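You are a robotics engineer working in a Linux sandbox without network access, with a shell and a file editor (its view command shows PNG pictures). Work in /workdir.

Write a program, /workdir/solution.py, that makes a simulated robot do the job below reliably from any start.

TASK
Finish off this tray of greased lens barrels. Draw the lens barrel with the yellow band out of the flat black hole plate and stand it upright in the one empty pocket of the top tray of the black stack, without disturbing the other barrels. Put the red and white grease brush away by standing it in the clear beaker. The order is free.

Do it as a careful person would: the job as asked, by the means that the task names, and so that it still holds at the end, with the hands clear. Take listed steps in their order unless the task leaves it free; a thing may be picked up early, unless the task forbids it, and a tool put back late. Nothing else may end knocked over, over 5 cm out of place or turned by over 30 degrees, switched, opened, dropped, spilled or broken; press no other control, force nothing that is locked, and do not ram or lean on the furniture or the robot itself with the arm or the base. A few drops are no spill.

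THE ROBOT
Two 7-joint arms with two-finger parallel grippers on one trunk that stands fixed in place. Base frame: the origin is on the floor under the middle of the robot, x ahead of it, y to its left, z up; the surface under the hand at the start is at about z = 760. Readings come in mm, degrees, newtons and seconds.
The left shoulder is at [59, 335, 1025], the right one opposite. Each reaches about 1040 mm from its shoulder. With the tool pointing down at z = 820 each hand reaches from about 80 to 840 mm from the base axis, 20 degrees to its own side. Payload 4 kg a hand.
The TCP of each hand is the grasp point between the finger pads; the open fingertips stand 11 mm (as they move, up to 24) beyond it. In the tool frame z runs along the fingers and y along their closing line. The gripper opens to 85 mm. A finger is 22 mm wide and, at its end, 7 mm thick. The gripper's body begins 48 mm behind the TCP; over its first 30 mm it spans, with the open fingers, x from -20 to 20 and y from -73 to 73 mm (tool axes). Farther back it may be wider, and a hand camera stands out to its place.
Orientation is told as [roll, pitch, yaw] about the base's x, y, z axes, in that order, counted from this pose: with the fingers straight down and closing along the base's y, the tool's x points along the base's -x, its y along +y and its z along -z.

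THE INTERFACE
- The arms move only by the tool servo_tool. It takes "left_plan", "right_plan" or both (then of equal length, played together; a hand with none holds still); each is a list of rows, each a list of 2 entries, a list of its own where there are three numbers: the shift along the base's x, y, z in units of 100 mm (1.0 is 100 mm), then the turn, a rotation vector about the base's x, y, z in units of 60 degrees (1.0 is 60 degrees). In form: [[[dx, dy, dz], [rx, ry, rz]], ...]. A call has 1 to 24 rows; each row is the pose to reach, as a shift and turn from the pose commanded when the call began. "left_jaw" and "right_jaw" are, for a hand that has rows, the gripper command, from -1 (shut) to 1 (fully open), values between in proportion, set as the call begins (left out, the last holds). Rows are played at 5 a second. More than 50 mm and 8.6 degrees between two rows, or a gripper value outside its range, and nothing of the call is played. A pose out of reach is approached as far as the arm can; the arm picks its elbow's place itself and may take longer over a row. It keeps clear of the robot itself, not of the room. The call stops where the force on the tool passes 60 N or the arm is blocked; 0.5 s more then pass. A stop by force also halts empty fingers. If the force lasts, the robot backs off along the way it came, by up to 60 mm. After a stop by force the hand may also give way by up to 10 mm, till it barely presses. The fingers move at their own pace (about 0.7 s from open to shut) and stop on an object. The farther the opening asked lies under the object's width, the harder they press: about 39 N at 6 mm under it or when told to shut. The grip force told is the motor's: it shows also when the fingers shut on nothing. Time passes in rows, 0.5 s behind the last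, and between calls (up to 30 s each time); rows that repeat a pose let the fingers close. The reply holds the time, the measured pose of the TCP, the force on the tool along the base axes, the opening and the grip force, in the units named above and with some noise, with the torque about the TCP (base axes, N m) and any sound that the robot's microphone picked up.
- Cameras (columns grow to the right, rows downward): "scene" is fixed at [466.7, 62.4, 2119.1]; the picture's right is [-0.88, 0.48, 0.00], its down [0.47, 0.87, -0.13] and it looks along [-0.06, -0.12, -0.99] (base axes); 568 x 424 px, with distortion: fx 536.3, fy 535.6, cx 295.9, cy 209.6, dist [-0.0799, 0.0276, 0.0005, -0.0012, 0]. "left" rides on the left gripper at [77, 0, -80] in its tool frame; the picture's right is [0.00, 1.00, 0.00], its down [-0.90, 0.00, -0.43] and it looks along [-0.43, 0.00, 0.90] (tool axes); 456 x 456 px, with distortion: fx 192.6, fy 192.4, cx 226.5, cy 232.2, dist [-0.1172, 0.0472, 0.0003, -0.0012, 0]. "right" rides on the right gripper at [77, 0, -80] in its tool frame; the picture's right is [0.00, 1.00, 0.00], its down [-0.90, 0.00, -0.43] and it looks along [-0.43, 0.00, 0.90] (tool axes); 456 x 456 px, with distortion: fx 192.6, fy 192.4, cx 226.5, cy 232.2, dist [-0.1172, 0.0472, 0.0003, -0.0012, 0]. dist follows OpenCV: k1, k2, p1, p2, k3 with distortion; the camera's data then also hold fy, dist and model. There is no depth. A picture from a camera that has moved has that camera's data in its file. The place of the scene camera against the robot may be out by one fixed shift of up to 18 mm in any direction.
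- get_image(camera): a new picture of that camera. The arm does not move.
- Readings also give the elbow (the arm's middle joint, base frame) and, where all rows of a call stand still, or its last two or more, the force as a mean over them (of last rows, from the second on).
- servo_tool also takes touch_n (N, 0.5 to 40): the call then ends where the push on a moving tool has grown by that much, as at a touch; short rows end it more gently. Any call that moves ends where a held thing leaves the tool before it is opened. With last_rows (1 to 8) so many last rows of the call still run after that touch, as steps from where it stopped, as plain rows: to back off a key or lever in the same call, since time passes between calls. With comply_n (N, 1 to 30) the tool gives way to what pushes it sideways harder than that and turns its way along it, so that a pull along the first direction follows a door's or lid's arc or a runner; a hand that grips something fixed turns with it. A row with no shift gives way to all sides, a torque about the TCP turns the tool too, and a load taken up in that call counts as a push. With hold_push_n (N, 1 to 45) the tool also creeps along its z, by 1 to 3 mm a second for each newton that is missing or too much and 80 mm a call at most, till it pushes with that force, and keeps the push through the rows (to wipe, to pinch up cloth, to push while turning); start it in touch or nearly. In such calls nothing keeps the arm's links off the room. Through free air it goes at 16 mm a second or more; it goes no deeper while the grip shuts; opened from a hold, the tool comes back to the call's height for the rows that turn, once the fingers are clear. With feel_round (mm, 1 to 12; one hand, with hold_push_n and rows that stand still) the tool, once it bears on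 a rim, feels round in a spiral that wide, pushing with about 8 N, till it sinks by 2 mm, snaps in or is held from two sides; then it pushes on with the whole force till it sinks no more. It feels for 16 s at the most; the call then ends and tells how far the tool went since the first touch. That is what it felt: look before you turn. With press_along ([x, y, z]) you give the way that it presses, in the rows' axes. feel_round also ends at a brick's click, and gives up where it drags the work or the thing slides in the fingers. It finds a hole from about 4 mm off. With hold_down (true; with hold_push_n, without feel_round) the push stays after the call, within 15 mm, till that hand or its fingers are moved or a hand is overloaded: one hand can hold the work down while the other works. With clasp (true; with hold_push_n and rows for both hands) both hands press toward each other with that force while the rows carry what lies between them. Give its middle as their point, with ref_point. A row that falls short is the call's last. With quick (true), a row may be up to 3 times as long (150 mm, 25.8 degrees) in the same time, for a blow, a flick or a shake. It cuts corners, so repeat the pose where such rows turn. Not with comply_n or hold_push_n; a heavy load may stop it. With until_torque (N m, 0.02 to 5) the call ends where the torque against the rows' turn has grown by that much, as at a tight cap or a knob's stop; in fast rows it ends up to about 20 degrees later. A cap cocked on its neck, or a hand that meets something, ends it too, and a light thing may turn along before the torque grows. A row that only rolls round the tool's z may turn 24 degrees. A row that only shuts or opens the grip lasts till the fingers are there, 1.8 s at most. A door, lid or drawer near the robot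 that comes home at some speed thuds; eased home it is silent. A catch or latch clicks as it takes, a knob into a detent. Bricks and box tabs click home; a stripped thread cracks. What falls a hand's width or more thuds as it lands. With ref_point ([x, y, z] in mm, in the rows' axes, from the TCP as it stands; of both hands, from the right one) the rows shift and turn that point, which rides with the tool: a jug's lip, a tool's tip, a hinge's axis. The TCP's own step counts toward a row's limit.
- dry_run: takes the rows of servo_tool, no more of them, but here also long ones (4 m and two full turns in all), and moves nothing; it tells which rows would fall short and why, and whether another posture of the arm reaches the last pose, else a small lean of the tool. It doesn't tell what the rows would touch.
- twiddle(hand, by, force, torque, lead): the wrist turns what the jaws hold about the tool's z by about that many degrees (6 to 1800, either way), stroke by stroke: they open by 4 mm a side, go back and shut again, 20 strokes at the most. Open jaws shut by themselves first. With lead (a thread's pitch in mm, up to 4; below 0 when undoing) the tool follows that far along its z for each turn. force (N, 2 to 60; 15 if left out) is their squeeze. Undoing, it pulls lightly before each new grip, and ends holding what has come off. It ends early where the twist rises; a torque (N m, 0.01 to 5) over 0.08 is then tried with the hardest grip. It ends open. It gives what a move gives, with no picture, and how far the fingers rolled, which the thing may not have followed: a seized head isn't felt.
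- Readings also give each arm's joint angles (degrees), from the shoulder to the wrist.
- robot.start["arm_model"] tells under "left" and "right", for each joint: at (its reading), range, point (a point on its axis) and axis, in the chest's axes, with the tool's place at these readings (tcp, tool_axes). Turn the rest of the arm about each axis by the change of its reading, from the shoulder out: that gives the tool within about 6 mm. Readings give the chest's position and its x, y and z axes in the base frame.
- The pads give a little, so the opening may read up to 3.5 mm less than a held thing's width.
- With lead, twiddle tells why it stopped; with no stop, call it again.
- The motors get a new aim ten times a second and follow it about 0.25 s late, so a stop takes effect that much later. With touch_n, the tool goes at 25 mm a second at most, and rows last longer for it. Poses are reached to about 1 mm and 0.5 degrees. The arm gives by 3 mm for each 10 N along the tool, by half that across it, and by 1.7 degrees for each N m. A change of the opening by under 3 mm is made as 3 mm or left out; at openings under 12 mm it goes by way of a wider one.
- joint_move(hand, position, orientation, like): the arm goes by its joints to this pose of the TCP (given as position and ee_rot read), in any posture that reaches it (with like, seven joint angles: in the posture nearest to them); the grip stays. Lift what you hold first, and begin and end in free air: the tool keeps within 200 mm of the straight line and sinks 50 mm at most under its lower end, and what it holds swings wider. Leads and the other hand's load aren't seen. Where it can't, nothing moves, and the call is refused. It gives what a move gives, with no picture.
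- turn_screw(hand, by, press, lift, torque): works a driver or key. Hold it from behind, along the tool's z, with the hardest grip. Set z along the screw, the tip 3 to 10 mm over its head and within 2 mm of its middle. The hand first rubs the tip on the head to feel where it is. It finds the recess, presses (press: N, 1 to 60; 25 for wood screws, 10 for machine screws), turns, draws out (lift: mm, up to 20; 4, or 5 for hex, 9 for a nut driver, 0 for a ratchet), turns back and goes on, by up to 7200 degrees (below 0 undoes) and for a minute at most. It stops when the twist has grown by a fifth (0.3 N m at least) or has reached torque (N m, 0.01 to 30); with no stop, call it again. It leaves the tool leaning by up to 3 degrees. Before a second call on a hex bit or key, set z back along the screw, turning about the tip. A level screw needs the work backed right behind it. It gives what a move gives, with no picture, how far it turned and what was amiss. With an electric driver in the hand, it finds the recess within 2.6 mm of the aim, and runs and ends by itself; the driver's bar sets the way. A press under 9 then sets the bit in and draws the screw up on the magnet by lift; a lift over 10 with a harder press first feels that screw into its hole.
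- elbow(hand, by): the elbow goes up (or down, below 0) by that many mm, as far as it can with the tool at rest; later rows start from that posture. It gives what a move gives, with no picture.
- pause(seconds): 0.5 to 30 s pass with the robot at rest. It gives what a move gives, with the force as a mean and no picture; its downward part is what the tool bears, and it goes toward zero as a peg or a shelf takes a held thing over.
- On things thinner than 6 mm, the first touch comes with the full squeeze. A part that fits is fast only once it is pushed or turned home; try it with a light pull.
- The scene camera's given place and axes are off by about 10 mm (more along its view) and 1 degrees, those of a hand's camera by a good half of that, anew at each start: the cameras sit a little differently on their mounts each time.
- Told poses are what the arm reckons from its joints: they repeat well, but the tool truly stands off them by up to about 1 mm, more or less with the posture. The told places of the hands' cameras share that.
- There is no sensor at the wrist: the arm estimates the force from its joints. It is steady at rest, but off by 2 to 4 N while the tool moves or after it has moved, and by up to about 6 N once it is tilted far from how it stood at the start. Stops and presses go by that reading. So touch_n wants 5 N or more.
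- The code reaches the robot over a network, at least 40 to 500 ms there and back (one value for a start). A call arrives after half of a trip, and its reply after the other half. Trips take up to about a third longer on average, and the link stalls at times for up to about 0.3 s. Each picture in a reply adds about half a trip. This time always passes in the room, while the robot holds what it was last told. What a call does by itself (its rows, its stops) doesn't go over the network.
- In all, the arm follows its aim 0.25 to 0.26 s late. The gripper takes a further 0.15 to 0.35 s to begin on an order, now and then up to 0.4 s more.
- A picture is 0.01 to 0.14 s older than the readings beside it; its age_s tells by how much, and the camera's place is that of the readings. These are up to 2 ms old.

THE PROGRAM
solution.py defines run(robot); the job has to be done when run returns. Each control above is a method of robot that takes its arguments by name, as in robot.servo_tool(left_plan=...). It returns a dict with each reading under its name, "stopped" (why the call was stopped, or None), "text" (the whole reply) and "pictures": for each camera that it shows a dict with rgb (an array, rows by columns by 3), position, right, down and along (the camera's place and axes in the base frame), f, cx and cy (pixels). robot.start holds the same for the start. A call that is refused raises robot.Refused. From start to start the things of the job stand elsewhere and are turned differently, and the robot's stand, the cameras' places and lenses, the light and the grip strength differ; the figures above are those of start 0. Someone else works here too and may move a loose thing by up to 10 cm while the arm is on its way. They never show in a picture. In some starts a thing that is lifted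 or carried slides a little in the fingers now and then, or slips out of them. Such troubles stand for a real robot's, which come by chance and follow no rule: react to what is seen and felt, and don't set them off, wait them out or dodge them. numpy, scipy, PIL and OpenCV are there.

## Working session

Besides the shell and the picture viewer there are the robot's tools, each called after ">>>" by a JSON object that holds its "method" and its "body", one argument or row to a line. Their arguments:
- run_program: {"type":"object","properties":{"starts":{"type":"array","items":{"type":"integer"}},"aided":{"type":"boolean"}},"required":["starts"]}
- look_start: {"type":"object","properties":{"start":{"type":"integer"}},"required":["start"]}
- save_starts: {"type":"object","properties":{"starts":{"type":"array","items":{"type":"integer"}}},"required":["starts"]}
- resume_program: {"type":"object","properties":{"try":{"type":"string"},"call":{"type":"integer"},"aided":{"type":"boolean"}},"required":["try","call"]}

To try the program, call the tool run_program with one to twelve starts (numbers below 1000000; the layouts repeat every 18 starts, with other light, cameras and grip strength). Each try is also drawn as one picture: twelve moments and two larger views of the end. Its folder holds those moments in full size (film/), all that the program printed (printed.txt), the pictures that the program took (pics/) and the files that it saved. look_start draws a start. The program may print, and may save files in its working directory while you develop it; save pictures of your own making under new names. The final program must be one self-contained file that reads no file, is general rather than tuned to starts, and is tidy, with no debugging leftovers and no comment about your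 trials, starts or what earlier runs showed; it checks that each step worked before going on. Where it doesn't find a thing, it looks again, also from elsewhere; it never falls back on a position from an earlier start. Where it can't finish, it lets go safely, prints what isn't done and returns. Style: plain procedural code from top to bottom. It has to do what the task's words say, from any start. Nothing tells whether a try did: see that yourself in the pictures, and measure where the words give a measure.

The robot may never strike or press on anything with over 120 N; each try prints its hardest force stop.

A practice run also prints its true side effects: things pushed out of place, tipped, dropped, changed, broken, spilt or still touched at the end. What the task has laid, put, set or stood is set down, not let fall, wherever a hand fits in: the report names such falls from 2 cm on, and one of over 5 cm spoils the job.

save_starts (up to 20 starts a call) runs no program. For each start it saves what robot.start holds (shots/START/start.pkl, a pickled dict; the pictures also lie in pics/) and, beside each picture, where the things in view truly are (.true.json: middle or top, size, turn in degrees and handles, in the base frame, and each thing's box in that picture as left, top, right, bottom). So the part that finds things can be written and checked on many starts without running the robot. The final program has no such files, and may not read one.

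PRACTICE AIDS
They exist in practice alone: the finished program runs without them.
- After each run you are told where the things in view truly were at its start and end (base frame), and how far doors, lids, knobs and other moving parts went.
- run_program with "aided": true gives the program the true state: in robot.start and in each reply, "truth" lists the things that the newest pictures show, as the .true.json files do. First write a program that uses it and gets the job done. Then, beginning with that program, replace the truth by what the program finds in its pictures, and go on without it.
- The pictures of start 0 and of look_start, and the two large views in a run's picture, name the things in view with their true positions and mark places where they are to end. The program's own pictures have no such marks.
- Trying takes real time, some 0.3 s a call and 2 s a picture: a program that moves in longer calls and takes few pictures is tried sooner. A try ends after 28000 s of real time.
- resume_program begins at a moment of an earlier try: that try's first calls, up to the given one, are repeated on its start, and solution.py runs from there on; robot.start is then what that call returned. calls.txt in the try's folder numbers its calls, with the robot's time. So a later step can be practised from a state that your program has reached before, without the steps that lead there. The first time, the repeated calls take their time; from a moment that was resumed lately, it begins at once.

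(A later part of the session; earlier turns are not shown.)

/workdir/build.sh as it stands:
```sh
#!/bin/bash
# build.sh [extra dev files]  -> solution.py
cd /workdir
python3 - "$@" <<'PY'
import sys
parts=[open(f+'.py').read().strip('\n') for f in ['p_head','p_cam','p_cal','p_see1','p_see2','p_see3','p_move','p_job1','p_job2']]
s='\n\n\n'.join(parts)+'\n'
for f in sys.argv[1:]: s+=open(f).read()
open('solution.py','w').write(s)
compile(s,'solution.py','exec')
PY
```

>>> {"method": "run_program", "body": {
  "starts": [8004,8005,8101,8102,8103,8104,8105,8106,8107,8108,8109,8110],
  "aided": true
}}

```text
start 8004: the program ran to its end; ended at 72 s after 49 calls; force stops 0; side effects: none; picture: runs/054_start8004/film.png
truly, at the start (base frame, mm): sample lens barrel middle [534.0, 44.0, 790.0], turned -90.0 degrees; front right pocket top [538.0, 167.0, 854.0], turned -77.0 degrees; grease brush middle [484.0, -211.0, 764.0], turned 65.0 degrees; beaker top [858.0, -118.0, 764.0], turned -77.0 degrees; lens barrel middle [528.0, 211.0, 872.0], turned -90.0 degrees; lens barrel middle [518.0, 255.0, 872.0], turned -90.0 degrees; lens barrel middle [583.0, 178.0, 872.0], turned -90.0 degrees; lens barrel middle [573.0, 222.0, 872.0], turned -90.0 degrees; lens barrel middle [508.0, 299.0, 872.0], turned -90.0 degrees; lens barrel middle [563.0, 265.0, 872.0], turned -90.0 degrees; lens barrel middle [628.0, 188.0, 872.0], turned -90.0 degrees; lens barrel middle [618.0, 232.0, 872.0], turned -90.0 degrees; lens barrel middle [553.0, 309.0, 872.0], turned -90.0 degrees; lens barrel middle [608.0, 276.0, 872.0], turned -90.0 degrees; top blister tray middle [612.0, 253.0, 862.0], turned -77.0 degrees; lens barrel middle [484.0, 78.0, 790.0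], turned -150.0 degrees
truly, at the end (base frame, mm): sample lens barrel middle [538.0, 166.0, 872.0], turned -90.0 degrees; front right pocket top [538.0, 167.0, 854.0], turned -77.0 degrees; grease brush middle [484.0, -211.0, 764.0], turned 65.0 degrees; beaker top [858.0, -118.0, 764.0], turned -77.0 degrees; lens barrel middle [508.0, 299.0, 872.0], turned -90.0 degrees; lens barrel middle [553.0, 309.0, 872.0], turned -90.0 degrees; lens barrel middle [518.0, 255.0, 872.0], turned -90.0 degrees; lens barrel middle [598.0, 320.0, 872.0], turned -90.0 degrees; lens barrel middle [563.0, 265.0, 872.0], turned -90.0 degrees; lens barrel middle [608.0, 276.0, 872.0], turned -90.0 degrees; lens barrel middle [528.0, 211.0, 872.0], turned -90.0 degrees; greased lens barrel middle [642.0, 330.0, 872.0], turned -136.0 degrees; lens barrel middle [573.0, 222.0, 872.0], turned -90.0 degrees; black mesh dust cover middle [512.0, -371.0, 794.0], its own corners [[447.0, -328.0, 762.0], [408.0, -426.0, 763.0], [606.0, -470.0, 765.0], [604.0, -278.0, 762.0]], 65% lying open; top blister tray middle [612.0, 253.0, 862.0], turned -77.0 degrees; clear tray cover middle [519.0, -609.0, 858.0], turned -100.0 degrees
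33 true [534.  44. 790.] 0 err [ 0.  1. -0.] tilt 6 ([45.0, 0.0], None, 0, [539.0, 167.0, 872.0], 45, 40.0, 940)
t 72 pics 18 takes 1/0 pokes 1

start 8005: the program ran to its end; ended at 85 s after 49 calls; force stops 0; side effects: none; picture: runs/054_start8005/film.png
truly, at the start (base frame, mm): sample lens barrel middle [534.0, -6.0, 790.0], turned -90.0 degrees; front right pocket top [538.0, 117.0, 854.0], turned -77.0 degrees; grease brush middle [484.0, -261.0, 764.0], turned 65.0 degrees; beaker top [800.0, -220.0, 764.0], turned -90.0 degrees; lens barrel middle [528.0, 161.0, 872.0], turned -90.0 degrees; lens barrel middle [518.0, 205.0, 872.0], turned -90.0 degrees; lens barrel middle [508.0, 249.0, 872.0], turned -90.0 degrees; lens barrel middle [573.0, 172.0, 872.0], turned -90.0 degrees; lens barrel middle [563.0, 215.0, 872.0], turned -90.0 degrees; lens barrel middle [583.0, 128.0, 872.0], turned -90.0 degrees; lens barrel middle [553.0, 259.0, 872.0], turned -90.0 degrees; lens barrel middle [618.0, 182.0, 872.0], turned -90.0 degrees; lens barrel middle [608.0, 226.0, 872.0], turned -90.0 degrees; lens barrel middle [628.0, 138.0, 872.0], turned -90.0 degrees; top blister tray middle [612.0, 203.0, 862.0], turned -77.0 degrees; lens barrel middle [598.0, 270.0, 872.0], turned -90.0 degrees
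truly, at the end (base frame, mm): sample lens barrel middle [539.0, 118.0, 872.0], turned -91.0 degrees; front right pocket top [538.0, 117.0, 854.0], turned -77.0 degrees; grease brush middle [484.0, -261.0, 764.0], turned 65.0 degrees; beaker top [800.0, -220.0, 764.0], turned -90.0 degrees; lens barrel middle [508.0, 249.0, 872.0], turned -90.0 degrees; lens barrel middle [553.0, 259.0, 872.0], turned -90.0 degrees; lens barrel middle [598.0, 270.0, 872.0], turned -90.0 degrees; lens barrel middle [518.0, 205.0, 872.0], turned -90.0 degrees; lens barrel middle [563.0, 215.0, 872.0], turned -90.0 degrees; black mesh dust cover middle [512.0, -421.0, 794.0], its own corners [[447.0, -378.0, 762.0], [408.0, -476.0, 763.0], [606.0, -520.0, 765.0], [604.0, -328.0, 762.0]], 65% lying open; greased lens barrel middle [642.0, 280.0, 872.0], turned -136.0 degrees; lens barrel middle [608.0, 226.0, 872.0], turned -90.0 degrees; lens barrel middle [528.0, 161.0, 872.0], turned -90.0 degrees; lens barrel middle [573.0, 172.0, 872.0], turned -90.0 degrees; greased lens barrel middle [652.0, 236.0, 872.0], turned -128.0 degrees; greased lens barrel middle [687.0, 290.0, 872.0], turned 155.0 degrees
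41 true [534.  -6. 790.] 0 err [ 0. -0.  0.] tilt 5 ([45.0, 0.0], None, 0, [539.0, 117.0, 872.0], 45, 40.0, 940)
t 85 pics 18 takes 1/0 pokes 1

start 8101: the program ran to its end; ended at 84 s after 49 calls; force stops 0; side effects: none; picture: runs/054_start8101/film.png
truly, at the start (base frame, mm): sample lens barrel middle [484.0, 44.0, 790.0], turned -90.0 degrees; front right pocket top [488.0, 167.0, 854.0], turned -77.0 degrees; grease brush middle [434.0, -211.0, 764.0], turned 65.0 degrees; beaker top [750.0, -170.0, 764.0], turned -90.0 degrees; lens barrel middle [478.0, 211.0, 872.0], turned -90.0 degrees; lens barrel middle [468.0, 255.0, 872.0], turned -90.0 degrees; lens barrel middle [523.0, 222.0, 872.0], turned -90.0 degrees; lens barrel middle [533.0, 178.0, 872.0], turned -90.0 degrees; lens barrel middle [513.0, 266.0, 872.0], turned -90.0 degrees; lens barrel middle [458.0, 299.0, 872.0], turned -90.0 degrees; lens barrel middle [503.0, 309.0, 872.0], turned -90.0 degrees; lens barrel middle [568.0, 232.0, 872.0], turned -90.0 degrees; lens barrel middle [578.0, 188.0, 872.0], turned -90.0 degrees; lens barrel middle [558.0, 276.0, 872.0], turned -90.0 degrees; top blister tray middle [562.0, 254.0, 862.0], turned -77.0 degrees; folded white wipe middle [407.0, -141.0, 765.0], its own corners [[411.0, -79.0, 761.0], [404.0, -79.0, 762.0], [400.0, -81.0, 763.0], [411.0, -83.0, 764.0]], 28% lying open
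truly, at the end (base frame, mm): sample lens barrel middle [487.0, 167.0, 872.0], turned -90.0 degrees; front right pocket top [488.0, 167.0, 854.0], turned -77.0 degrees; grease brush middle [434.0, -211.0, 764.0], turned 65.0 degrees; beaker top [750.0, -170.0, 764.0], turned -90.0 degrees; lens barrel middle [458.0, 299.0, 872.0], turned -90.0 degrees; lens barrel middle [503.0, 309.0, 872.0], turned -90.0 degrees; lens barrel middle [548.0, 320.0, 872.0], turned -90.0 degrees; lens barrel middle [468.0, 255.0, 872.0], turned -90.0 degrees; lens barrel middle [513.0, 265.0, 872.0], turned -90.0 degrees; greased lens barrel middle [592.0, 330.0, 872.0], turned -136.0 degrees; lens barrel middle [558.0, 276.0, 872.0], turned -90.0 degrees; greased lens barrel middle [602.0, 286.0, 872.0], turned -128.0 degrees; lens barrel middle [478.0, 211.0, 872.0], turned -90.0 degrees; lens barrel middle [523.0, 222.0, 872.0], turned -90.0 degrees; greased lens barrel middle [637.0, 340.0, 872.0], turned 155.0 degrees; top blister tray middle [562.0, 254.0, 862.0], turned -77.0 degrees
43 true [484.  44. 790.] 0 err [-1.  1.  0.] tilt 6 ([45.0, 0.0], None, 0, [487.0, 168.0, 872.0], 45, 40.0, 940)
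t 84 pics 18 takes 1/0 pokes 1

start 8102: the program ran to its end; ended at 76 s after 49 calls; force stops 0; side effects: none; picture: runs/054_start8102/film.png
truly, at the start (base frame, mm): sample lens barrel middle [484.0, -56.0, 790.0], turned -90.0 degrees; front right pocket top [488.0, 67.0, 854.0], turned -77.0 degrees; grease brush middle [434.0, -311.0, 764.0], turned 65.0 degrees; beaker top [750.0, -270.0, 764.0], turned -90.0 degrees; lens barrel middle [478.0, 111.0, 872.0], turned -90.0 degrees; lens barrel middle [468.0, 155.0, 872.0], turned -90.0 degrees; lens barrel middle [523.0, 122.0, 872.0], turned -90.0 degrees; lens barrel middle [533.0, 78.0, 872.0], turned -90.0 degrees; lens barrel middle [513.0, 165.0, 872.0], turned -90.0 degrees; lens barrel middle [458.0, 199.0, 872.0], turned -90.0 degrees; lens barrel middle [568.0, 132.0, 872.0], turned -90.0 degrees; lens barrel middle [578.0, 88.0, 872.0], turned -90.0 degrees; lens barrel middle [503.0, 209.0, 872.0], turned -90.0 degrees; lens barrel middle [558.0, 176.0, 872.0], turned -90.0 degrees; top blister tray middle [562.0, 153.0, 862.0], turned -77.0 degrees; lens barrel middle [548.0, 220.0, 872.0], turned -90.0 degrees
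truly, at the end (base frame, mm): sample lens barrel middle [487.0, 67.0, 872.0], turned -91.0 degrees; front right pocket top [488.0, 67.0, 854.0], turned -77.0 degrees; grease brush middle [434.0, -311.0, 764.0], turned 65.0 degrees; beaker top [750.0, -270.0, 764.0], turned -90.0 degrees; lens barrel middle [503.0, 209.0, 872.0], turned -90.0 degrees; lens barrel middle [458.0, 199.0, 872.0], turned -90.0 degrees; lens barrel middle [548.0, 220.0, 872.0], turned -90.0 degrees; black mesh dust cover middle [462.0, -471.0, 794.0], its own corners [[397.0, -428.0, 762.0], [358.0, -526.0, 763.0], [556.0, -570.0, 765.0], [554.0, -378.0, 762.0]], 65% lying open; greased lens barrel middle [592.0, 230.0, 872.0], turned -136.0 degrees; lens barrel middle [513.0, 165.0, 872.0], turned -90.0 degrees; lens barrel middle [468.0, 155.0, 872.0], turned -90.0 degrees; greased lens barrel middle [637.0, 240.0, 872.0], turned 155.0 degrees; lens barrel middle [558.0, 176.0, 872.0], turned -90.0 degrees; greased lens barrel middle [602.0, 186.0, 872.0], turned -128.0 degrees; grease dish middle [527.0, -286.0, 773.0], turned -90.0 degrees; top blister tray middle [562.0, 153.0, 862.0], turned -77.0 degrees
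38 true [484. -56. 790.] 0 err [-1. -0. -0.] tilt 4 ([45.0, 0.0], None, 0, [487.0, 67.0, 872.0], 45, 40.0, 940)
t 76 pics 18 takes 1/0 pokes 1

start 8103: the program ran to its end; ended at 72 s after 49 calls; force stops 0; side effects: none; picture: runs/054_start8103/film.png
truly, at the start (base frame, mm): sample lens barrel middle [484.0, 44.0, 790.0], turned -90.0 degrees; front right pocket top [488.0, 167.0, 854.0], turned -77.0 degrees; grease brush middle [434.0, -211.0, 764.0], turned 65.0 degrees; beaker top [803.0, -165.0, 764.0], turned 170.0 degrees; lens barrel middle [478.0, 211.0, 872.0], turned -90.0 degrees; lens barrel middle [533.0, 178.0, 872.0], turned -90.0 degrees; lens barrel middle [523.0, 222.0, 872.0], turned -90.0 degrees; lens barrel middle [468.0, 255.0, 872.0], turned -90.0 degrees; lens barrel middle [578.0, 188.0, 872.0], turned -90.0 degrees; lens barrel middle [513.0, 266.0, 872.0], turned -90.0 degrees; lens barrel middle [568.0, 232.0, 872.0], turned -90.0 degrees; lens barrel middle [458.0, 299.0, 872.0], turned -90.0 degrees; top blister tray middle [562.0, 254.0, 862.0], turned -77.0 degrees; greased lens barrel middle [622.0, 198.0, 872.0], turned -137.0 degrees; lens barrel middle [558.0, 276.0, 872.0], turned -90.0 degrees; lens barrel middle [503.0, 309.0, 872.0], turned -90.0 degrees
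truly, at the end (base frame, mm): sample lens barrel middle [488.0, 167.0, 872.0], turned -90.0 degrees; front right pocket top [488.0, 167.0, 854.0], turned -77.0 degrees; grease brush middle [434.0, -211.0, 764.0], turned 65.0 degrees; beaker top [803.0, -165.0, 764.0], turned 170.0 degrees; lens barrel middle [458.0, 299.0, 872.0], turned -90.0 degrees; lens barrel middle [503.0, 309.0, 872.0], turned -90.0 degrees; lens barrel middle [548.0, 320.0, 872.0], turned -90.0 degrees; lens barrel middle [468.0, 255.0, 872.0], turned -90.0 degrees; lens barrel middle [513.0, 265.0, 872.0], turned -90.0 degrees; greased lens barrel middle [592.0, 330.0, 872.0], turned -136.0 degrees; lens barrel middle [558.0, 276.0, 872.0], turned -90.0 degrees; greased lens barrel middle [602.0, 286.0, 872.0], turned -128.0 degrees; lens barrel middle [478.0, 211.0, 872.0], turned -90.0 degrees; lens barrel middle [523.0, 222.0, 872.0], turned -90.0 degrees; greased lens barrel middle [637.0, 340.0, 872.0], turned 155.0 degrees; top blister tray middle [562.0, 254.0, 862.0], turned -77.0 degrees
35 true [484.  44. 790.] 0 err [-0.  1.  0.] tilt 2 ([45.0, 0.0], None, 0, [489.0, 168.0, 872.0], 45, 40.0, 940)
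t 72 pics 18 takes 1/0 pokes 1

start 8104: the program ran to its end; ended at 76 s after 49 calls; force stops 0; side effects: none; picture: runs/054_start8104/film.png
truly, at the start (base frame, mm): sample lens barrel middle [534.0, 44.0, 790.0], turned -90.0 degrees; front right pocket top [538.0, 167.0, 854.0], turned -77.0 degrees; grease brush middle [484.0, -211.0, 764.0], turned 65.0 degrees; beaker top [801.0, -131.0, 764.0], turned 103.0 degrees; folded white wipe middle [457.0, -141.0, 765.0], its own corners [[461.0, -79.0, 761.0], [454.0, -79.0, 762.0], [450.0, -81.0, 763.0], [461.0, -83.0, 764.0]], 28% lying open; lens barrel middle [528.0, 211.0, 872.0], turned -90.0 degrees; grease dish middle [577.0, -186.0, 773.0], turned -90.0 degrees; black mesh dust cover middle [512.0, -371.0, 794.0], its own corners [[447.0, -328.0, 762.0], [408.0, -426.0, 763.0], [606.0, -470.0, 765.0], [604.0, -278.0, 762.0]], 65% lying open; lens barrel middle [518.0, 255.0, 872.0], turned -90.0 degrees; white wrapping paper middle [597.0, -180.0, 768.0], its own corners [[560.0, -48.0, 788.0], [462.0, -227.0, 760.0], [632.0, -310.0, 772.0], [725.0, -141.0, 781.0]], 96% lying open; earthing lead middle [388.0, -190.0, 717.0]; lens barrel middle [583.0, 178.0, 872.0], turned -90.0 degrees; lens barrel middle [573.0, 222.0, 872.0], turned -90.0 degrees; lens barrel middle [508.0, 299.0, 872.0], turned -90.0 degrees; lens barrel middle [563.0, 265.0, 872.0], turned -90.0 degrees; lens barrel middle [484.0, 78.0, 790.0], turned -150.0 degrees
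truly, at the end (base frame, mm): sample lens barrel middle [538.0, 167.0, 872.0], turned -90.0 degrees; front right pocket top [538.0, 167.0, 854.0], turned -77.0 degrees; grease brush middle [484.0, -211.0, 764.0], turned 65.0 degrees; beaker top [801.0, -131.0, 764.0], turned 103.0 degrees; lens barrel middle [508.0, 299.0, 872.0], turned -90.0 degrees; lens barrel middle [553.0, 309.0, 872.0], turned -90.0 degrees; lens barrel middle [518.0, 255.0, 872.0], turned -90.0 degrees; lens barrel middle [598.0, 320.0, 872.0], turned -90.0 degrees; lens barrel middle [563.0, 265.0, 872.0], turned -90.0 degrees; lens barrel middle [608.0, 276.0, 872.0], turned -90.0 degrees; lens barrel middle [528.0, 211.0, 872.0], turned -90.0 degrees; greased lens barrel middle [642.0, 330.0, 872.0], turned -136.0 degrees; lens barrel middle [573.0, 222.0, 872.0], turned -90.0 degrees; black mesh dust cover middle [512.0, -371.0, 794.0], its own corners [[447.0, -328.0, 762.0], [408.0, -426.0, 763.0], [606.0, -470.0, 765.0], [604.0, -278.0, 762.0]], 65% lying open; clear tray cover middle [519.0, -609.0, 858.0], turned -100.0 degrees; top blister tray middle [612.0, 253.0, 862.0], turned -77.0 degrees
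truly, parts that move: loupe case lid turns from 0 (shut) to 100 (open) degrees: -0 at the start, -0 to -0 on the way, -0 at the end
36 true [534.  44. 790.] 0 err [-0.  0. -1.] tilt 3 ([45.0, 0.0], None, 0, [539.0, 167.0, 872.0], 45, 40.0, 940)
t 76 pics 18 takes 1/0 pokes 1

start 8105: the program ran to its end; ended at 85 s after 49 calls; force stops 0; side effects: none; picture: runs/054_start8105/film.png
truly, at the start (base frame, mm): sample lens barrel middle [584.0, 94.0, 790.0], turned -90.0 degrees; front right pocket top [588.0, 217.0, 854.0], turned -77.0 degrees; grease brush middle [534.0, -161.0, 764.0], turned 65.0 degrees; beaker top [850.0, -120.0, 764.0], turned -90.0 degrees; lens barrel middle [578.0, 261.0, 872.0], turned -90.0 degrees; lens barrel middle [568.0, 305.0, 872.0], turned -90.0 degrees; lens barrel middle [633.0, 228.0, 872.0], turned -90.0 degrees; lens barrel middle [623.0, 272.0, 872.0], turned -90.0 degrees; lens barrel middle [558.0, 349.0, 872.0], turned -90.0 degrees; lens barrel middle [534.0, 128.0, 790.0], turned -150.0 degrees; lens barrel middle [613.0, 315.0, 872.0], turned -90.0 degrees; lens barrel middle [678.0, 238.0, 872.0], turned -90.0 degrees; lens barrel middle [603.0, 359.0, 872.0], turned -90.0 degrees; lens barrel middle [668.0, 282.0, 872.0], turned -90.0 degrees; lens barrel middle [658.0, 326.0, 872.0], turned -90.0 degrees; top blister tray middle [662.0, 303.0, 862.0], turned -77.0 degrees
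truly, at the end (base frame, mm): sample lens barrel middle [588.0, 217.0, 872.0], turned -90.0 degrees; front right pocket top [588.0, 217.0, 854.0], turned -77.0 degrees; grease brush middle [534.0, -161.0, 764.0], turned 65.0 degrees; beaker top [850.0, -120.0, 764.0], turned -90.0 degrees; lens barrel middle [558.0, 349.0, 872.0], turned -90.0 degrees; lens barrel middle [568.0, 305.0, 872.0], turned -90.0 degrees; lens barrel middle [603.0, 359.0, 872.0], turned -90.0 degrees; lens barrel middle [613.0, 315.0, 872.0], turned -90.0 degrees; lens barrel middle [578.0, 261.0, 872.0], turned -90.0 degrees; lens barrel middle [648.0, 370.0, 872.0], turned -90.0 degrees; clear tray cover middle [569.0, -559.0, 858.0], turned -100.0 degrees; lens barrel middle [623.0, 272.0, 872.0], turned -90.0 degrees; clear tray cover middle [569.0, -559.0, 850.0], turned -100.0 degrees; lens barrel middle [658.0, 326.0, 872.0], turned -90.0 degrees; clear tray cover middle [569.0, -559.0, 841.0], turned -100.0 degrees; clear tray cover middle [569.0, -558.0, 833.0], turned -100.0 degrees
41 true [584.  94. 790.] 0 err [0. 1. 0.] tilt 2 ([45.0, 0.0], None, 0, [589.0, 217.0, 872.0], 45, 40.0, 940)
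t 85 pics 18 takes 1/0 pokes 1

start 8106: the program ran to its end; ended at 103 s after 74 calls; force stops 0; side effects: none; picture: runs/054_start8106/film.png
truly, at the start (base frame, mm): sample lens barrel middle [484.0, 44.0, 790.0], turned -90.0 degrees; front right pocket top [488.0, 167.0, 854.0], turned -77.0 degrees; grease brush middle [434.0, -211.0, 764.0], turned 65.0 degrees; beaker top [795.0, -164.0, 764.0], turned 173.0 degrees; lens barrel middle [478.0, 211.0, 872.0], turned -90.0 degrees; lens barrel middle [533.0, 178.0, 872.0], turned -90.0 degrees; lens barrel middle [468.0, 255.0, 872.0], turned -90.0 degrees; lens barrel middle [523.0, 222.0, 872.0], turned -90.0 degrees; lens barrel middle [458.0, 299.0, 872.0], turned -90.0 degrees; lens barrel middle [513.0, 265.0, 872.0], turned -90.0 degrees; lens barrel middle [578.0, 188.0, 872.0], turned -90.0 degrees; lens barrel middle [434.0, 78.0, 790.0], turned -150.0 degrees; lens barrel middle [568.0, 232.0, 872.0], turned -90.0 degrees; lens barrel middle [503.0, 309.0, 872.0], turned -90.0 degrees; lens barrel middle [558.0, 276.0, 872.0], turned -90.0 degrees; top blister tray middle [562.0, 253.0, 862.0], turned -77.0 degrees
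truly, at the end (base frame, mm): sample lens barrel middle [489.0, 168.0, 872.0], turned -72.0 degrees; front right pocket top [488.0, 167.0, 854.0], turned -77.0 degrees; grease brush middle [434.0, -211.0, 764.0], turned 65.0 degrees; beaker top [795.0, -164.0, 764.0], turned 173.0 degrees; lens barrel middle [458.0, 299.0, 872.0], turned -90.0 degrees; lens barrel middle [503.0, 310.0, 872.0], turned -90.0 degrees; lens barrel middle [548.0, 320.0, 872.0], turned -90.0 degrees; lens barrel middle [468.0, 255.0, 872.0], turned -90.0 degrees; lens barrel middle [513.0, 266.0, 872.0], turned -90.0 degrees; greased lens barrel middle [592.0, 330.0, 872.0], turned -136.0 degrees; lens barrel middle [558.0, 276.0, 872.0], turned -90.0 degrees; greased lens barrel middle [602.0, 286.0, 872.0], turned -128.0 degrees; lens barrel middle [478.0, 212.0, 872.0], turned -90.0 degrees; lens barrel middle [523.0, 222.0, 872.0], turned -90.0 degrees; greased lens barrel middle [637.0, 340.0, 872.0], turned 154.0 degrees; top blister tray middle [562.0, 254.0, 862.0], turned -77.0 degrees
truly, parts that move: loupe case lid turns from 0 (shut) to 100 (open) degrees: -0 at the start, -0 to -0 on the way, -0 at the end
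34 true [484.  44. 790.] 0 err [-1.  1.  1.] tilt 8 ([45.0, 0.0], None, 0, [487.0, 168.0, 872.0], 45, 40.0, 940)
43 ['carry_barrel'] stopped in row 7 (left hand): the held thing left the tool; the commanded pose i
66 true [464. 117. 791.] 6 err [-0.  0.  1.] tilt 11 ([75.0, -15.0], None, -15, [487.0, 168.0, 872.0], 75, 40.0, 940)
t 103 pics 27 takes 2/0 pokes 1

start 8107: the program ran to its end; ended at 273 s after 174 calls; force stops 0; side effects: none; picture: runs/054_start8107/film.png
truly, at the start (base frame, mm): sample lens barrel middle [534.0, 94.0, 790.0], turned -90.0 degrees; front right pocket top [538.0, 217.0, 854.0], turned -77.0 degrees; grease brush middle [484.0, -161.0, 764.0], turned 65.0 degrees; beaker top [873.0, -122.0, 764.0], turned -147.0 degrees; black mesh dust cover middle [512.0, -321.0, 794.0], its own corners [[447.0, -278.0, 762.0], [408.0, -376.0, 763.0], [606.0, -420.0, 765.0], [604.0, -228.0, 762.0]], 65% lying open; lens barrel middle [528.0, 261.0, 872.0], turned -90.0 degrees; lens barrel middle [583.0, 228.0, 872.0], turned -90.0 degrees; lens barrel middle [518.0, 305.0, 872.0], turned -90.0 degrees; lens barrel middle [573.0, 272.0, 872.0], turned -90.0 degrees; grease dish middle [577.0, -136.0, 773.0], turned -90.0 degrees; lens barrel middle [563.0, 315.0, 872.0], turned -90.0 degrees; lens barrel middle [508.0, 349.0, 872.0], turned -90.0 degrees; lens barrel middle [628.0, 238.0, 872.0], turned -90.0 degrees; white wrapping paper middle [597.0, -130.0, 768.0], its own corners [[560.0, 2.0, 788.0], [462.0, -177.0, 760.0], [632.0, -260.0, 772.0], [725.0, -91.0, 781.0]], 96% lying open; folded white wipe middle [457.0, -91.0, 765.0], its own corners [[461.0, -29.0, 761.0], [454.0, -29.0, 762.0], [450.0,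 -31.0, 763.0], [461.0, -33.0, 764.0]], 28% lying open; lens barrel middle [618.0, 282.0, 872.0], turned -90.0 degrees
truly, at the end (base frame, mm): sample lens barrel middle [536.0, 217.0, 872.0], turned 42.0 degrees; front right pocket top [538.0, 217.0, 854.0], turned -77.0 degrees; grease brush middle [484.0, -161.0, 764.0], turned 65.0 degrees; beaker top [873.0, -122.0, 764.0], turned -147.0 degrees; lens barrel middle [508.0, 349.0, 872.0], turned -90.0 degrees; lens barrel middle [553.0, 359.0, 872.0], turned -90.0 degrees; lens barrel middle [518.0, 305.0, 872.0], turned -90.0 degrees; lens barrel middle [563.0, 315.0, 872.0], turned -90.0 degrees; lens barrel middle [598.0, 370.0, 872.0], turned -90.0 degrees; lens barrel middle [528.0, 261.0, 872.0], turned -90.0 degrees; lens barrel middle [608.0, 326.0, 872.0], turned -90.0 degrees; lens barrel middle [573.0, 272.0, 872.0], turned -90.0 degrees; clear tray cover middle [519.0, -559.0, 858.0], turned -100.0 degrees; greased lens barrel middle [642.0, 380.0, 872.0], turned -136.0 degrees; clear tray cover middle [519.0, -559.0, 850.0], turned -100.0 degrees; top blister tray middle [612.0, 304.0, 862.0], turned -77.0 degrees
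37 true [534.  94. 790.] 0 err [-0.  1.  0.] tilt 7 ([45.0, 0.0], None, 0, [539.0, 218.0, 872.0], 45, 40.0, 940)
48 ['carry_barrel'] stopped in row 7 (left hand): the held thing left the tool; the commanded pose i
73 true [553. 169. 784.] 90 err [ 1. -0. -1.] tilt 90 ([117.0, -25.0], 0, 65, [490.0, 25.0, 790.0], 120, 40.0, 854)
85 ['carry_barrel'] stopped in row 5 (left hand): the held thing left the tool; the commanded pose i
115 true [590. 175. 784.] 90 err [ 1.  0. -0.] tilt 90 ([112.0, -15.0], 90, -15, [463.0, 47.0, 784.0], 150, np.float64(51.922856803673724), 844)
167 true [464.  47. 784.] 90 err [ 0.  0. -0.] tilt 90 ([151.0, -25.0], 0, 65, [448.0, 95.0, 790.0], 120, 40.0, 854)
233 true [448.  95. 790.] 0 err [0. 1. 1.] tilt 1 ([45.0, 0.0], None, 0, [538.0, 218.0, 872.0], 45, 40.0, 940)
t 273 pics 54 takes 5/0 pokes 3

start 8108: the program ran to its end; ended at 76 s after 49 calls; force stops 0; side effects: none; picture: runs/054_start8108/film.png
truly, at the start (base frame, mm): sample lens barrel middle [484.0, 44.0, 790.0], turned -90.0 degrees; front right pocket top [488.0, 167.0, 854.0], turned -77.0 degrees; grease brush middle [434.0, -211.0, 764.0], turned 65.0 degrees; beaker top [750.0, -170.0, 764.0], turned -90.0 degrees; lens barrel middle [478.0, 211.0, 872.0], turned -90.0 degrees; lens barrel middle [468.0, 255.0, 872.0], turned -90.0 degrees; lens barrel middle [523.0, 222.0, 872.0], turned -90.0 degrees; lens barrel middle [533.0, 178.0, 872.0], turned -90.0 degrees; lens barrel middle [458.0, 299.0, 872.0], turned -90.0 degrees; lens barrel middle [513.0, 265.0, 872.0], turned -90.0 degrees; lens barrel middle [503.0, 309.0, 872.0], turned -90.0 degrees; lens barrel middle [568.0, 232.0, 872.0], turned -90.0 degrees; lens barrel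 middle [578.0, 188.0, 872.0], turned -90.0 degrees; lens barrel middle [558.0, 276.0, 872.0], turned -90.0 degrees; top blister tray middle [562.0, 253.0, 862.0], turned -77.0 degrees; lens barrel middle [548.0, 320.0, 872.0], turned -90.0 degrees
truly, at the end (base frame, mm): sample lens barrel middle [488.0, 167.0, 872.0], turned -90.0 degrees; front right pocket top [488.0, 167.0, 854.0], turned -77.0 degrees; grease brush middle [434.0, -211.0, 764.0], turned 65.0 degrees; beaker top [750.0, -170.0, 764.0], turned -90.0 degrees; lens barrel middle [458.0, 299.0, 872.0], turned -90.0 degrees; lens barrel middle [503.0, 309.0, 872.0], turned -90.0 degrees; lens barrel middle [548.0, 320.0, 872.0], turned -90.0 degrees; lens barrel middle [468.0, 255.0, 872.0], turned -90.0 degrees; lens barrel middle [513.0, 265.0, 872.0], turned -90.0 degrees; greased lens barrel middle [592.0, 330.0, 872.0], turned -136.0 degrees; lens barrel middle [558.0, 276.0, 872.0], turned -90.0 degrees; greased lens barrel middle [602.0, 286.0, 872.0], turned -128.0 degrees; lens barrel middle [478.0, 211.0, 872.0], turned -90.0 degrees; lens barrel middle [523.0, 222.0, 872.0], turned -90.0 degrees; greased lens barrel middle [637.0, 340.0, 872.0], turned 155.0 degrees; top blister tray middle [562.0, 253.0, 862.0], turned -77.0 degrees
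37 true [484.  44. 790.] 0 err [-1.  0. -0.] tilt 7 ([45.0, 0.0], None, 0, [488.0, 167.0, 872.0], 45, 40.0, 940)
t 76 pics 18 takes 1/0 pokes 1

start 8109: the program ran to its end; ended at 73 s after 49 calls; force stops 0; side effects: none; picture: runs/054_start8109/film.png
truly, at the start (base frame, mm): sample lens barrel middle [484.0, -6.0, 790.0], turned -90.0 degrees; front right pocket top [488.0, 117.0, 854.0], turned -77.0 degrees; grease brush middle [434.0, -261.0, 764.0], turned 65.0 degrees; beaker top [750.0, -220.0, 764.0], turned -90.0 degrees; lens barrel middle [478.0, 161.0, 872.0], turned -90.0 degrees; lens barrel middle [468.0, 205.0, 872.0], turned -90.0 degrees; lens barrel middle [523.0, 172.0, 872.0], turned -90.0 degrees; lens barrel middle [533.0, 128.0, 872.0], turned -90.0 degrees; lens barrel middle [513.0, 215.0, 872.0], turned -90.0 degrees; lens barrel middle [458.0, 249.0, 872.0], turned -90.0 degrees; lens barrel middle [503.0, 259.0, 872.0], turned -90.0 degrees; lens barrel middle [568.0, 182.0, 872.0], turned -90.0 degrees; lens barrel middle [578.0, 138.0, 872.0], turned -90.0 degrees; lens barrel middle [558.0, 226.0, 872.0], turned -90.0 degrees; top blister tray middle [562.0, 203.0, 862.0], turned -77.0 degrees; lens barrel middle [548.0, 270.0, 872.0], turned -90.0 degrees
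truly, at the end (base frame, mm): sample lens barrel middle [488.0, 117.0, 872.0], turned -90.0 degrees; front right pocket top [488.0, 117.0, 854.0], turned -77.0 degrees; grease brush middle [434.0, -261.0, 764.0], turned 65.0 degrees; beaker top [750.0, -220.0, 764.0], turned -90.0 degrees; lens barrel middle [503.0, 259.0, 872.0], turned -90.0 degrees; lens barrel middle [458.0, 249.0, 872.0], turned -90.0 degrees; lens barrel middle [548.0, 270.0, 872.0], turned -90.0 degrees; greased lens barrel middle [592.0, 280.0, 872.0], turned -136.0 degrees; lens barrel middle [513.0, 215.0, 872.0], turned -90.0 degrees; lens barrel middle [468.0, 205.0, 872.0], turned -90.0 degrees; lens barrel middle [558.0, 226.0, 872.0], turned -90.0 degrees; black mesh dust cover middle [462.0, -421.0, 794.0], its own corners [[397.0, -378.0, 762.0], [358.0, -476.0, 763.0], [556.0, -520.0, 765.0], [554.0, -328.0, 762.0]], 65% lying open; greased lens barrel middle [637.0, 290.0, 872.0], turned 155.0 degrees; greased lens barrel middle [602.0, 236.0, 872.0], turned -128.0 degrees; top blister tray middle [562.0, 203.0, 862.0], turned -77.0 degrees; lens barrel middle [523.0, 172.0, 872.0], turned -90.0 degrees
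34 true [484.  -6. 790.] 0 err [-0.  1.  0.] tilt 6 ([45.0, 0.0], None, 0, [488.0, 117.0, 872.0], 45, 40.0, 940)
t 73 pics 18 takes 1/0 pokes 1

start 8110: the program ran to its end; ended at 74 s after 49 calls; force stops 0; side effects: none; picture: runs/054_start8110/film.png
truly, at the start (base frame, mm): sample lens barrel middle [484.0, 44.0, 790.0], turned -90.0 degrees; front right pocket top [488.0, 167.0, 854.0], turned -77.0 degrees; grease brush middle [434.0, -211.0, 764.0], turned 65.0 degrees; beaker top [750.0, -170.0, 764.0], turned -90.0 degrees; lens barrel middle [478.0, 211.0, 872.0], turned -90.0 degrees; lens barrel middle [533.0, 178.0, 872.0], turned -90.0 degrees; lens barrel middle [523.0, 222.0, 872.0], turned -90.0 degrees; lens barrel middle [468.0, 255.0, 872.0], turned -90.0 degrees; lens barrel middle [578.0, 188.0, 872.0], turned -90.0 degrees; lens barrel middle [513.0, 265.0, 872.0], turned -90.0 degrees; lens barrel middle [568.0, 232.0, 872.0], turned -90.0 degrees; lens barrel middle [458.0, 299.0, 872.0], turned -90.0 degrees; top blister tray middle [562.0, 253.0, 862.0], turned -77.0 degrees; greased lens barrel middle [622.0, 198.0, 872.0], turned -137.0 degrees; lens barrel middle [558.0, 276.0, 872.0], turned -90.0 degrees; lens barrel middle [503.0, 309.0, 872.0], turned -90.0 degrees
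truly, at the end (base frame, mm): sample lens barrel middle [489.0, 166.0, 872.0], turned -90.0 degrees; front right pocket top [488.0, 167.0, 854.0], turned -77.0 degrees; grease brush middle [434.0, -211.0, 764.0], turned 65.0 degrees; beaker top [750.0, -170.0, 764.0], turned -90.0 degrees; lens barrel middle [458.0, 299.0, 872.0], turned -90.0 degrees; lens barrel middle [503.0, 309.0, 872.0], turned -90.0 degrees; lens barrel middle [548.0, 320.0, 872.0], turned -90.0 degrees; lens barrel middle [468.0, 255.0, 872.0], turned -90.0 degrees; lens barrel middle [513.0, 265.0, 872.0], turned -90.0 degrees; greased lens barrel middle [592.0, 330.0, 872.0], turned -136.0 degrees; lens barrel middle [558.0, 276.0, 872.0], turned -90.0 degrees; greased lens barrel middle [602.0, 286.0, 872.0], turned -128.0 degrees; lens barrel middle [478.0, 211.0, 872.0], turned -90.0 degrees; lens barrel middle [523.0, 222.0, 872.0], turned -90.0 degrees; greased lens barrel middle [637.0, 340.0, 872.0], turned 155.0 degrees; top blister tray middle [562.0, 253.0, 862.0], turned -77.0 degrees
36 true [484.  44. 790.] 0 err [ 0. -0.  0.] tilt 4 ([45.0, 0.0], None, 0, [489.0, 167.0, 872.0], 45, 40.0, 940)
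t 74 pics 18 takes 1/0 pokes 1
```

```bash
cd /workdir && ./build.sh && mkdir -p old/v055 && cp p_*.py solution.py old/v055/ && wc -l solution.py && awk 'length>120' solution.py | wc -l && grep -n "open(\|pickle\|truth\|print(\|dev only" solution.py
```

```text
1084 solution.py
0
1083:            print(f"Not done: {undone}; {trouble}.")
```

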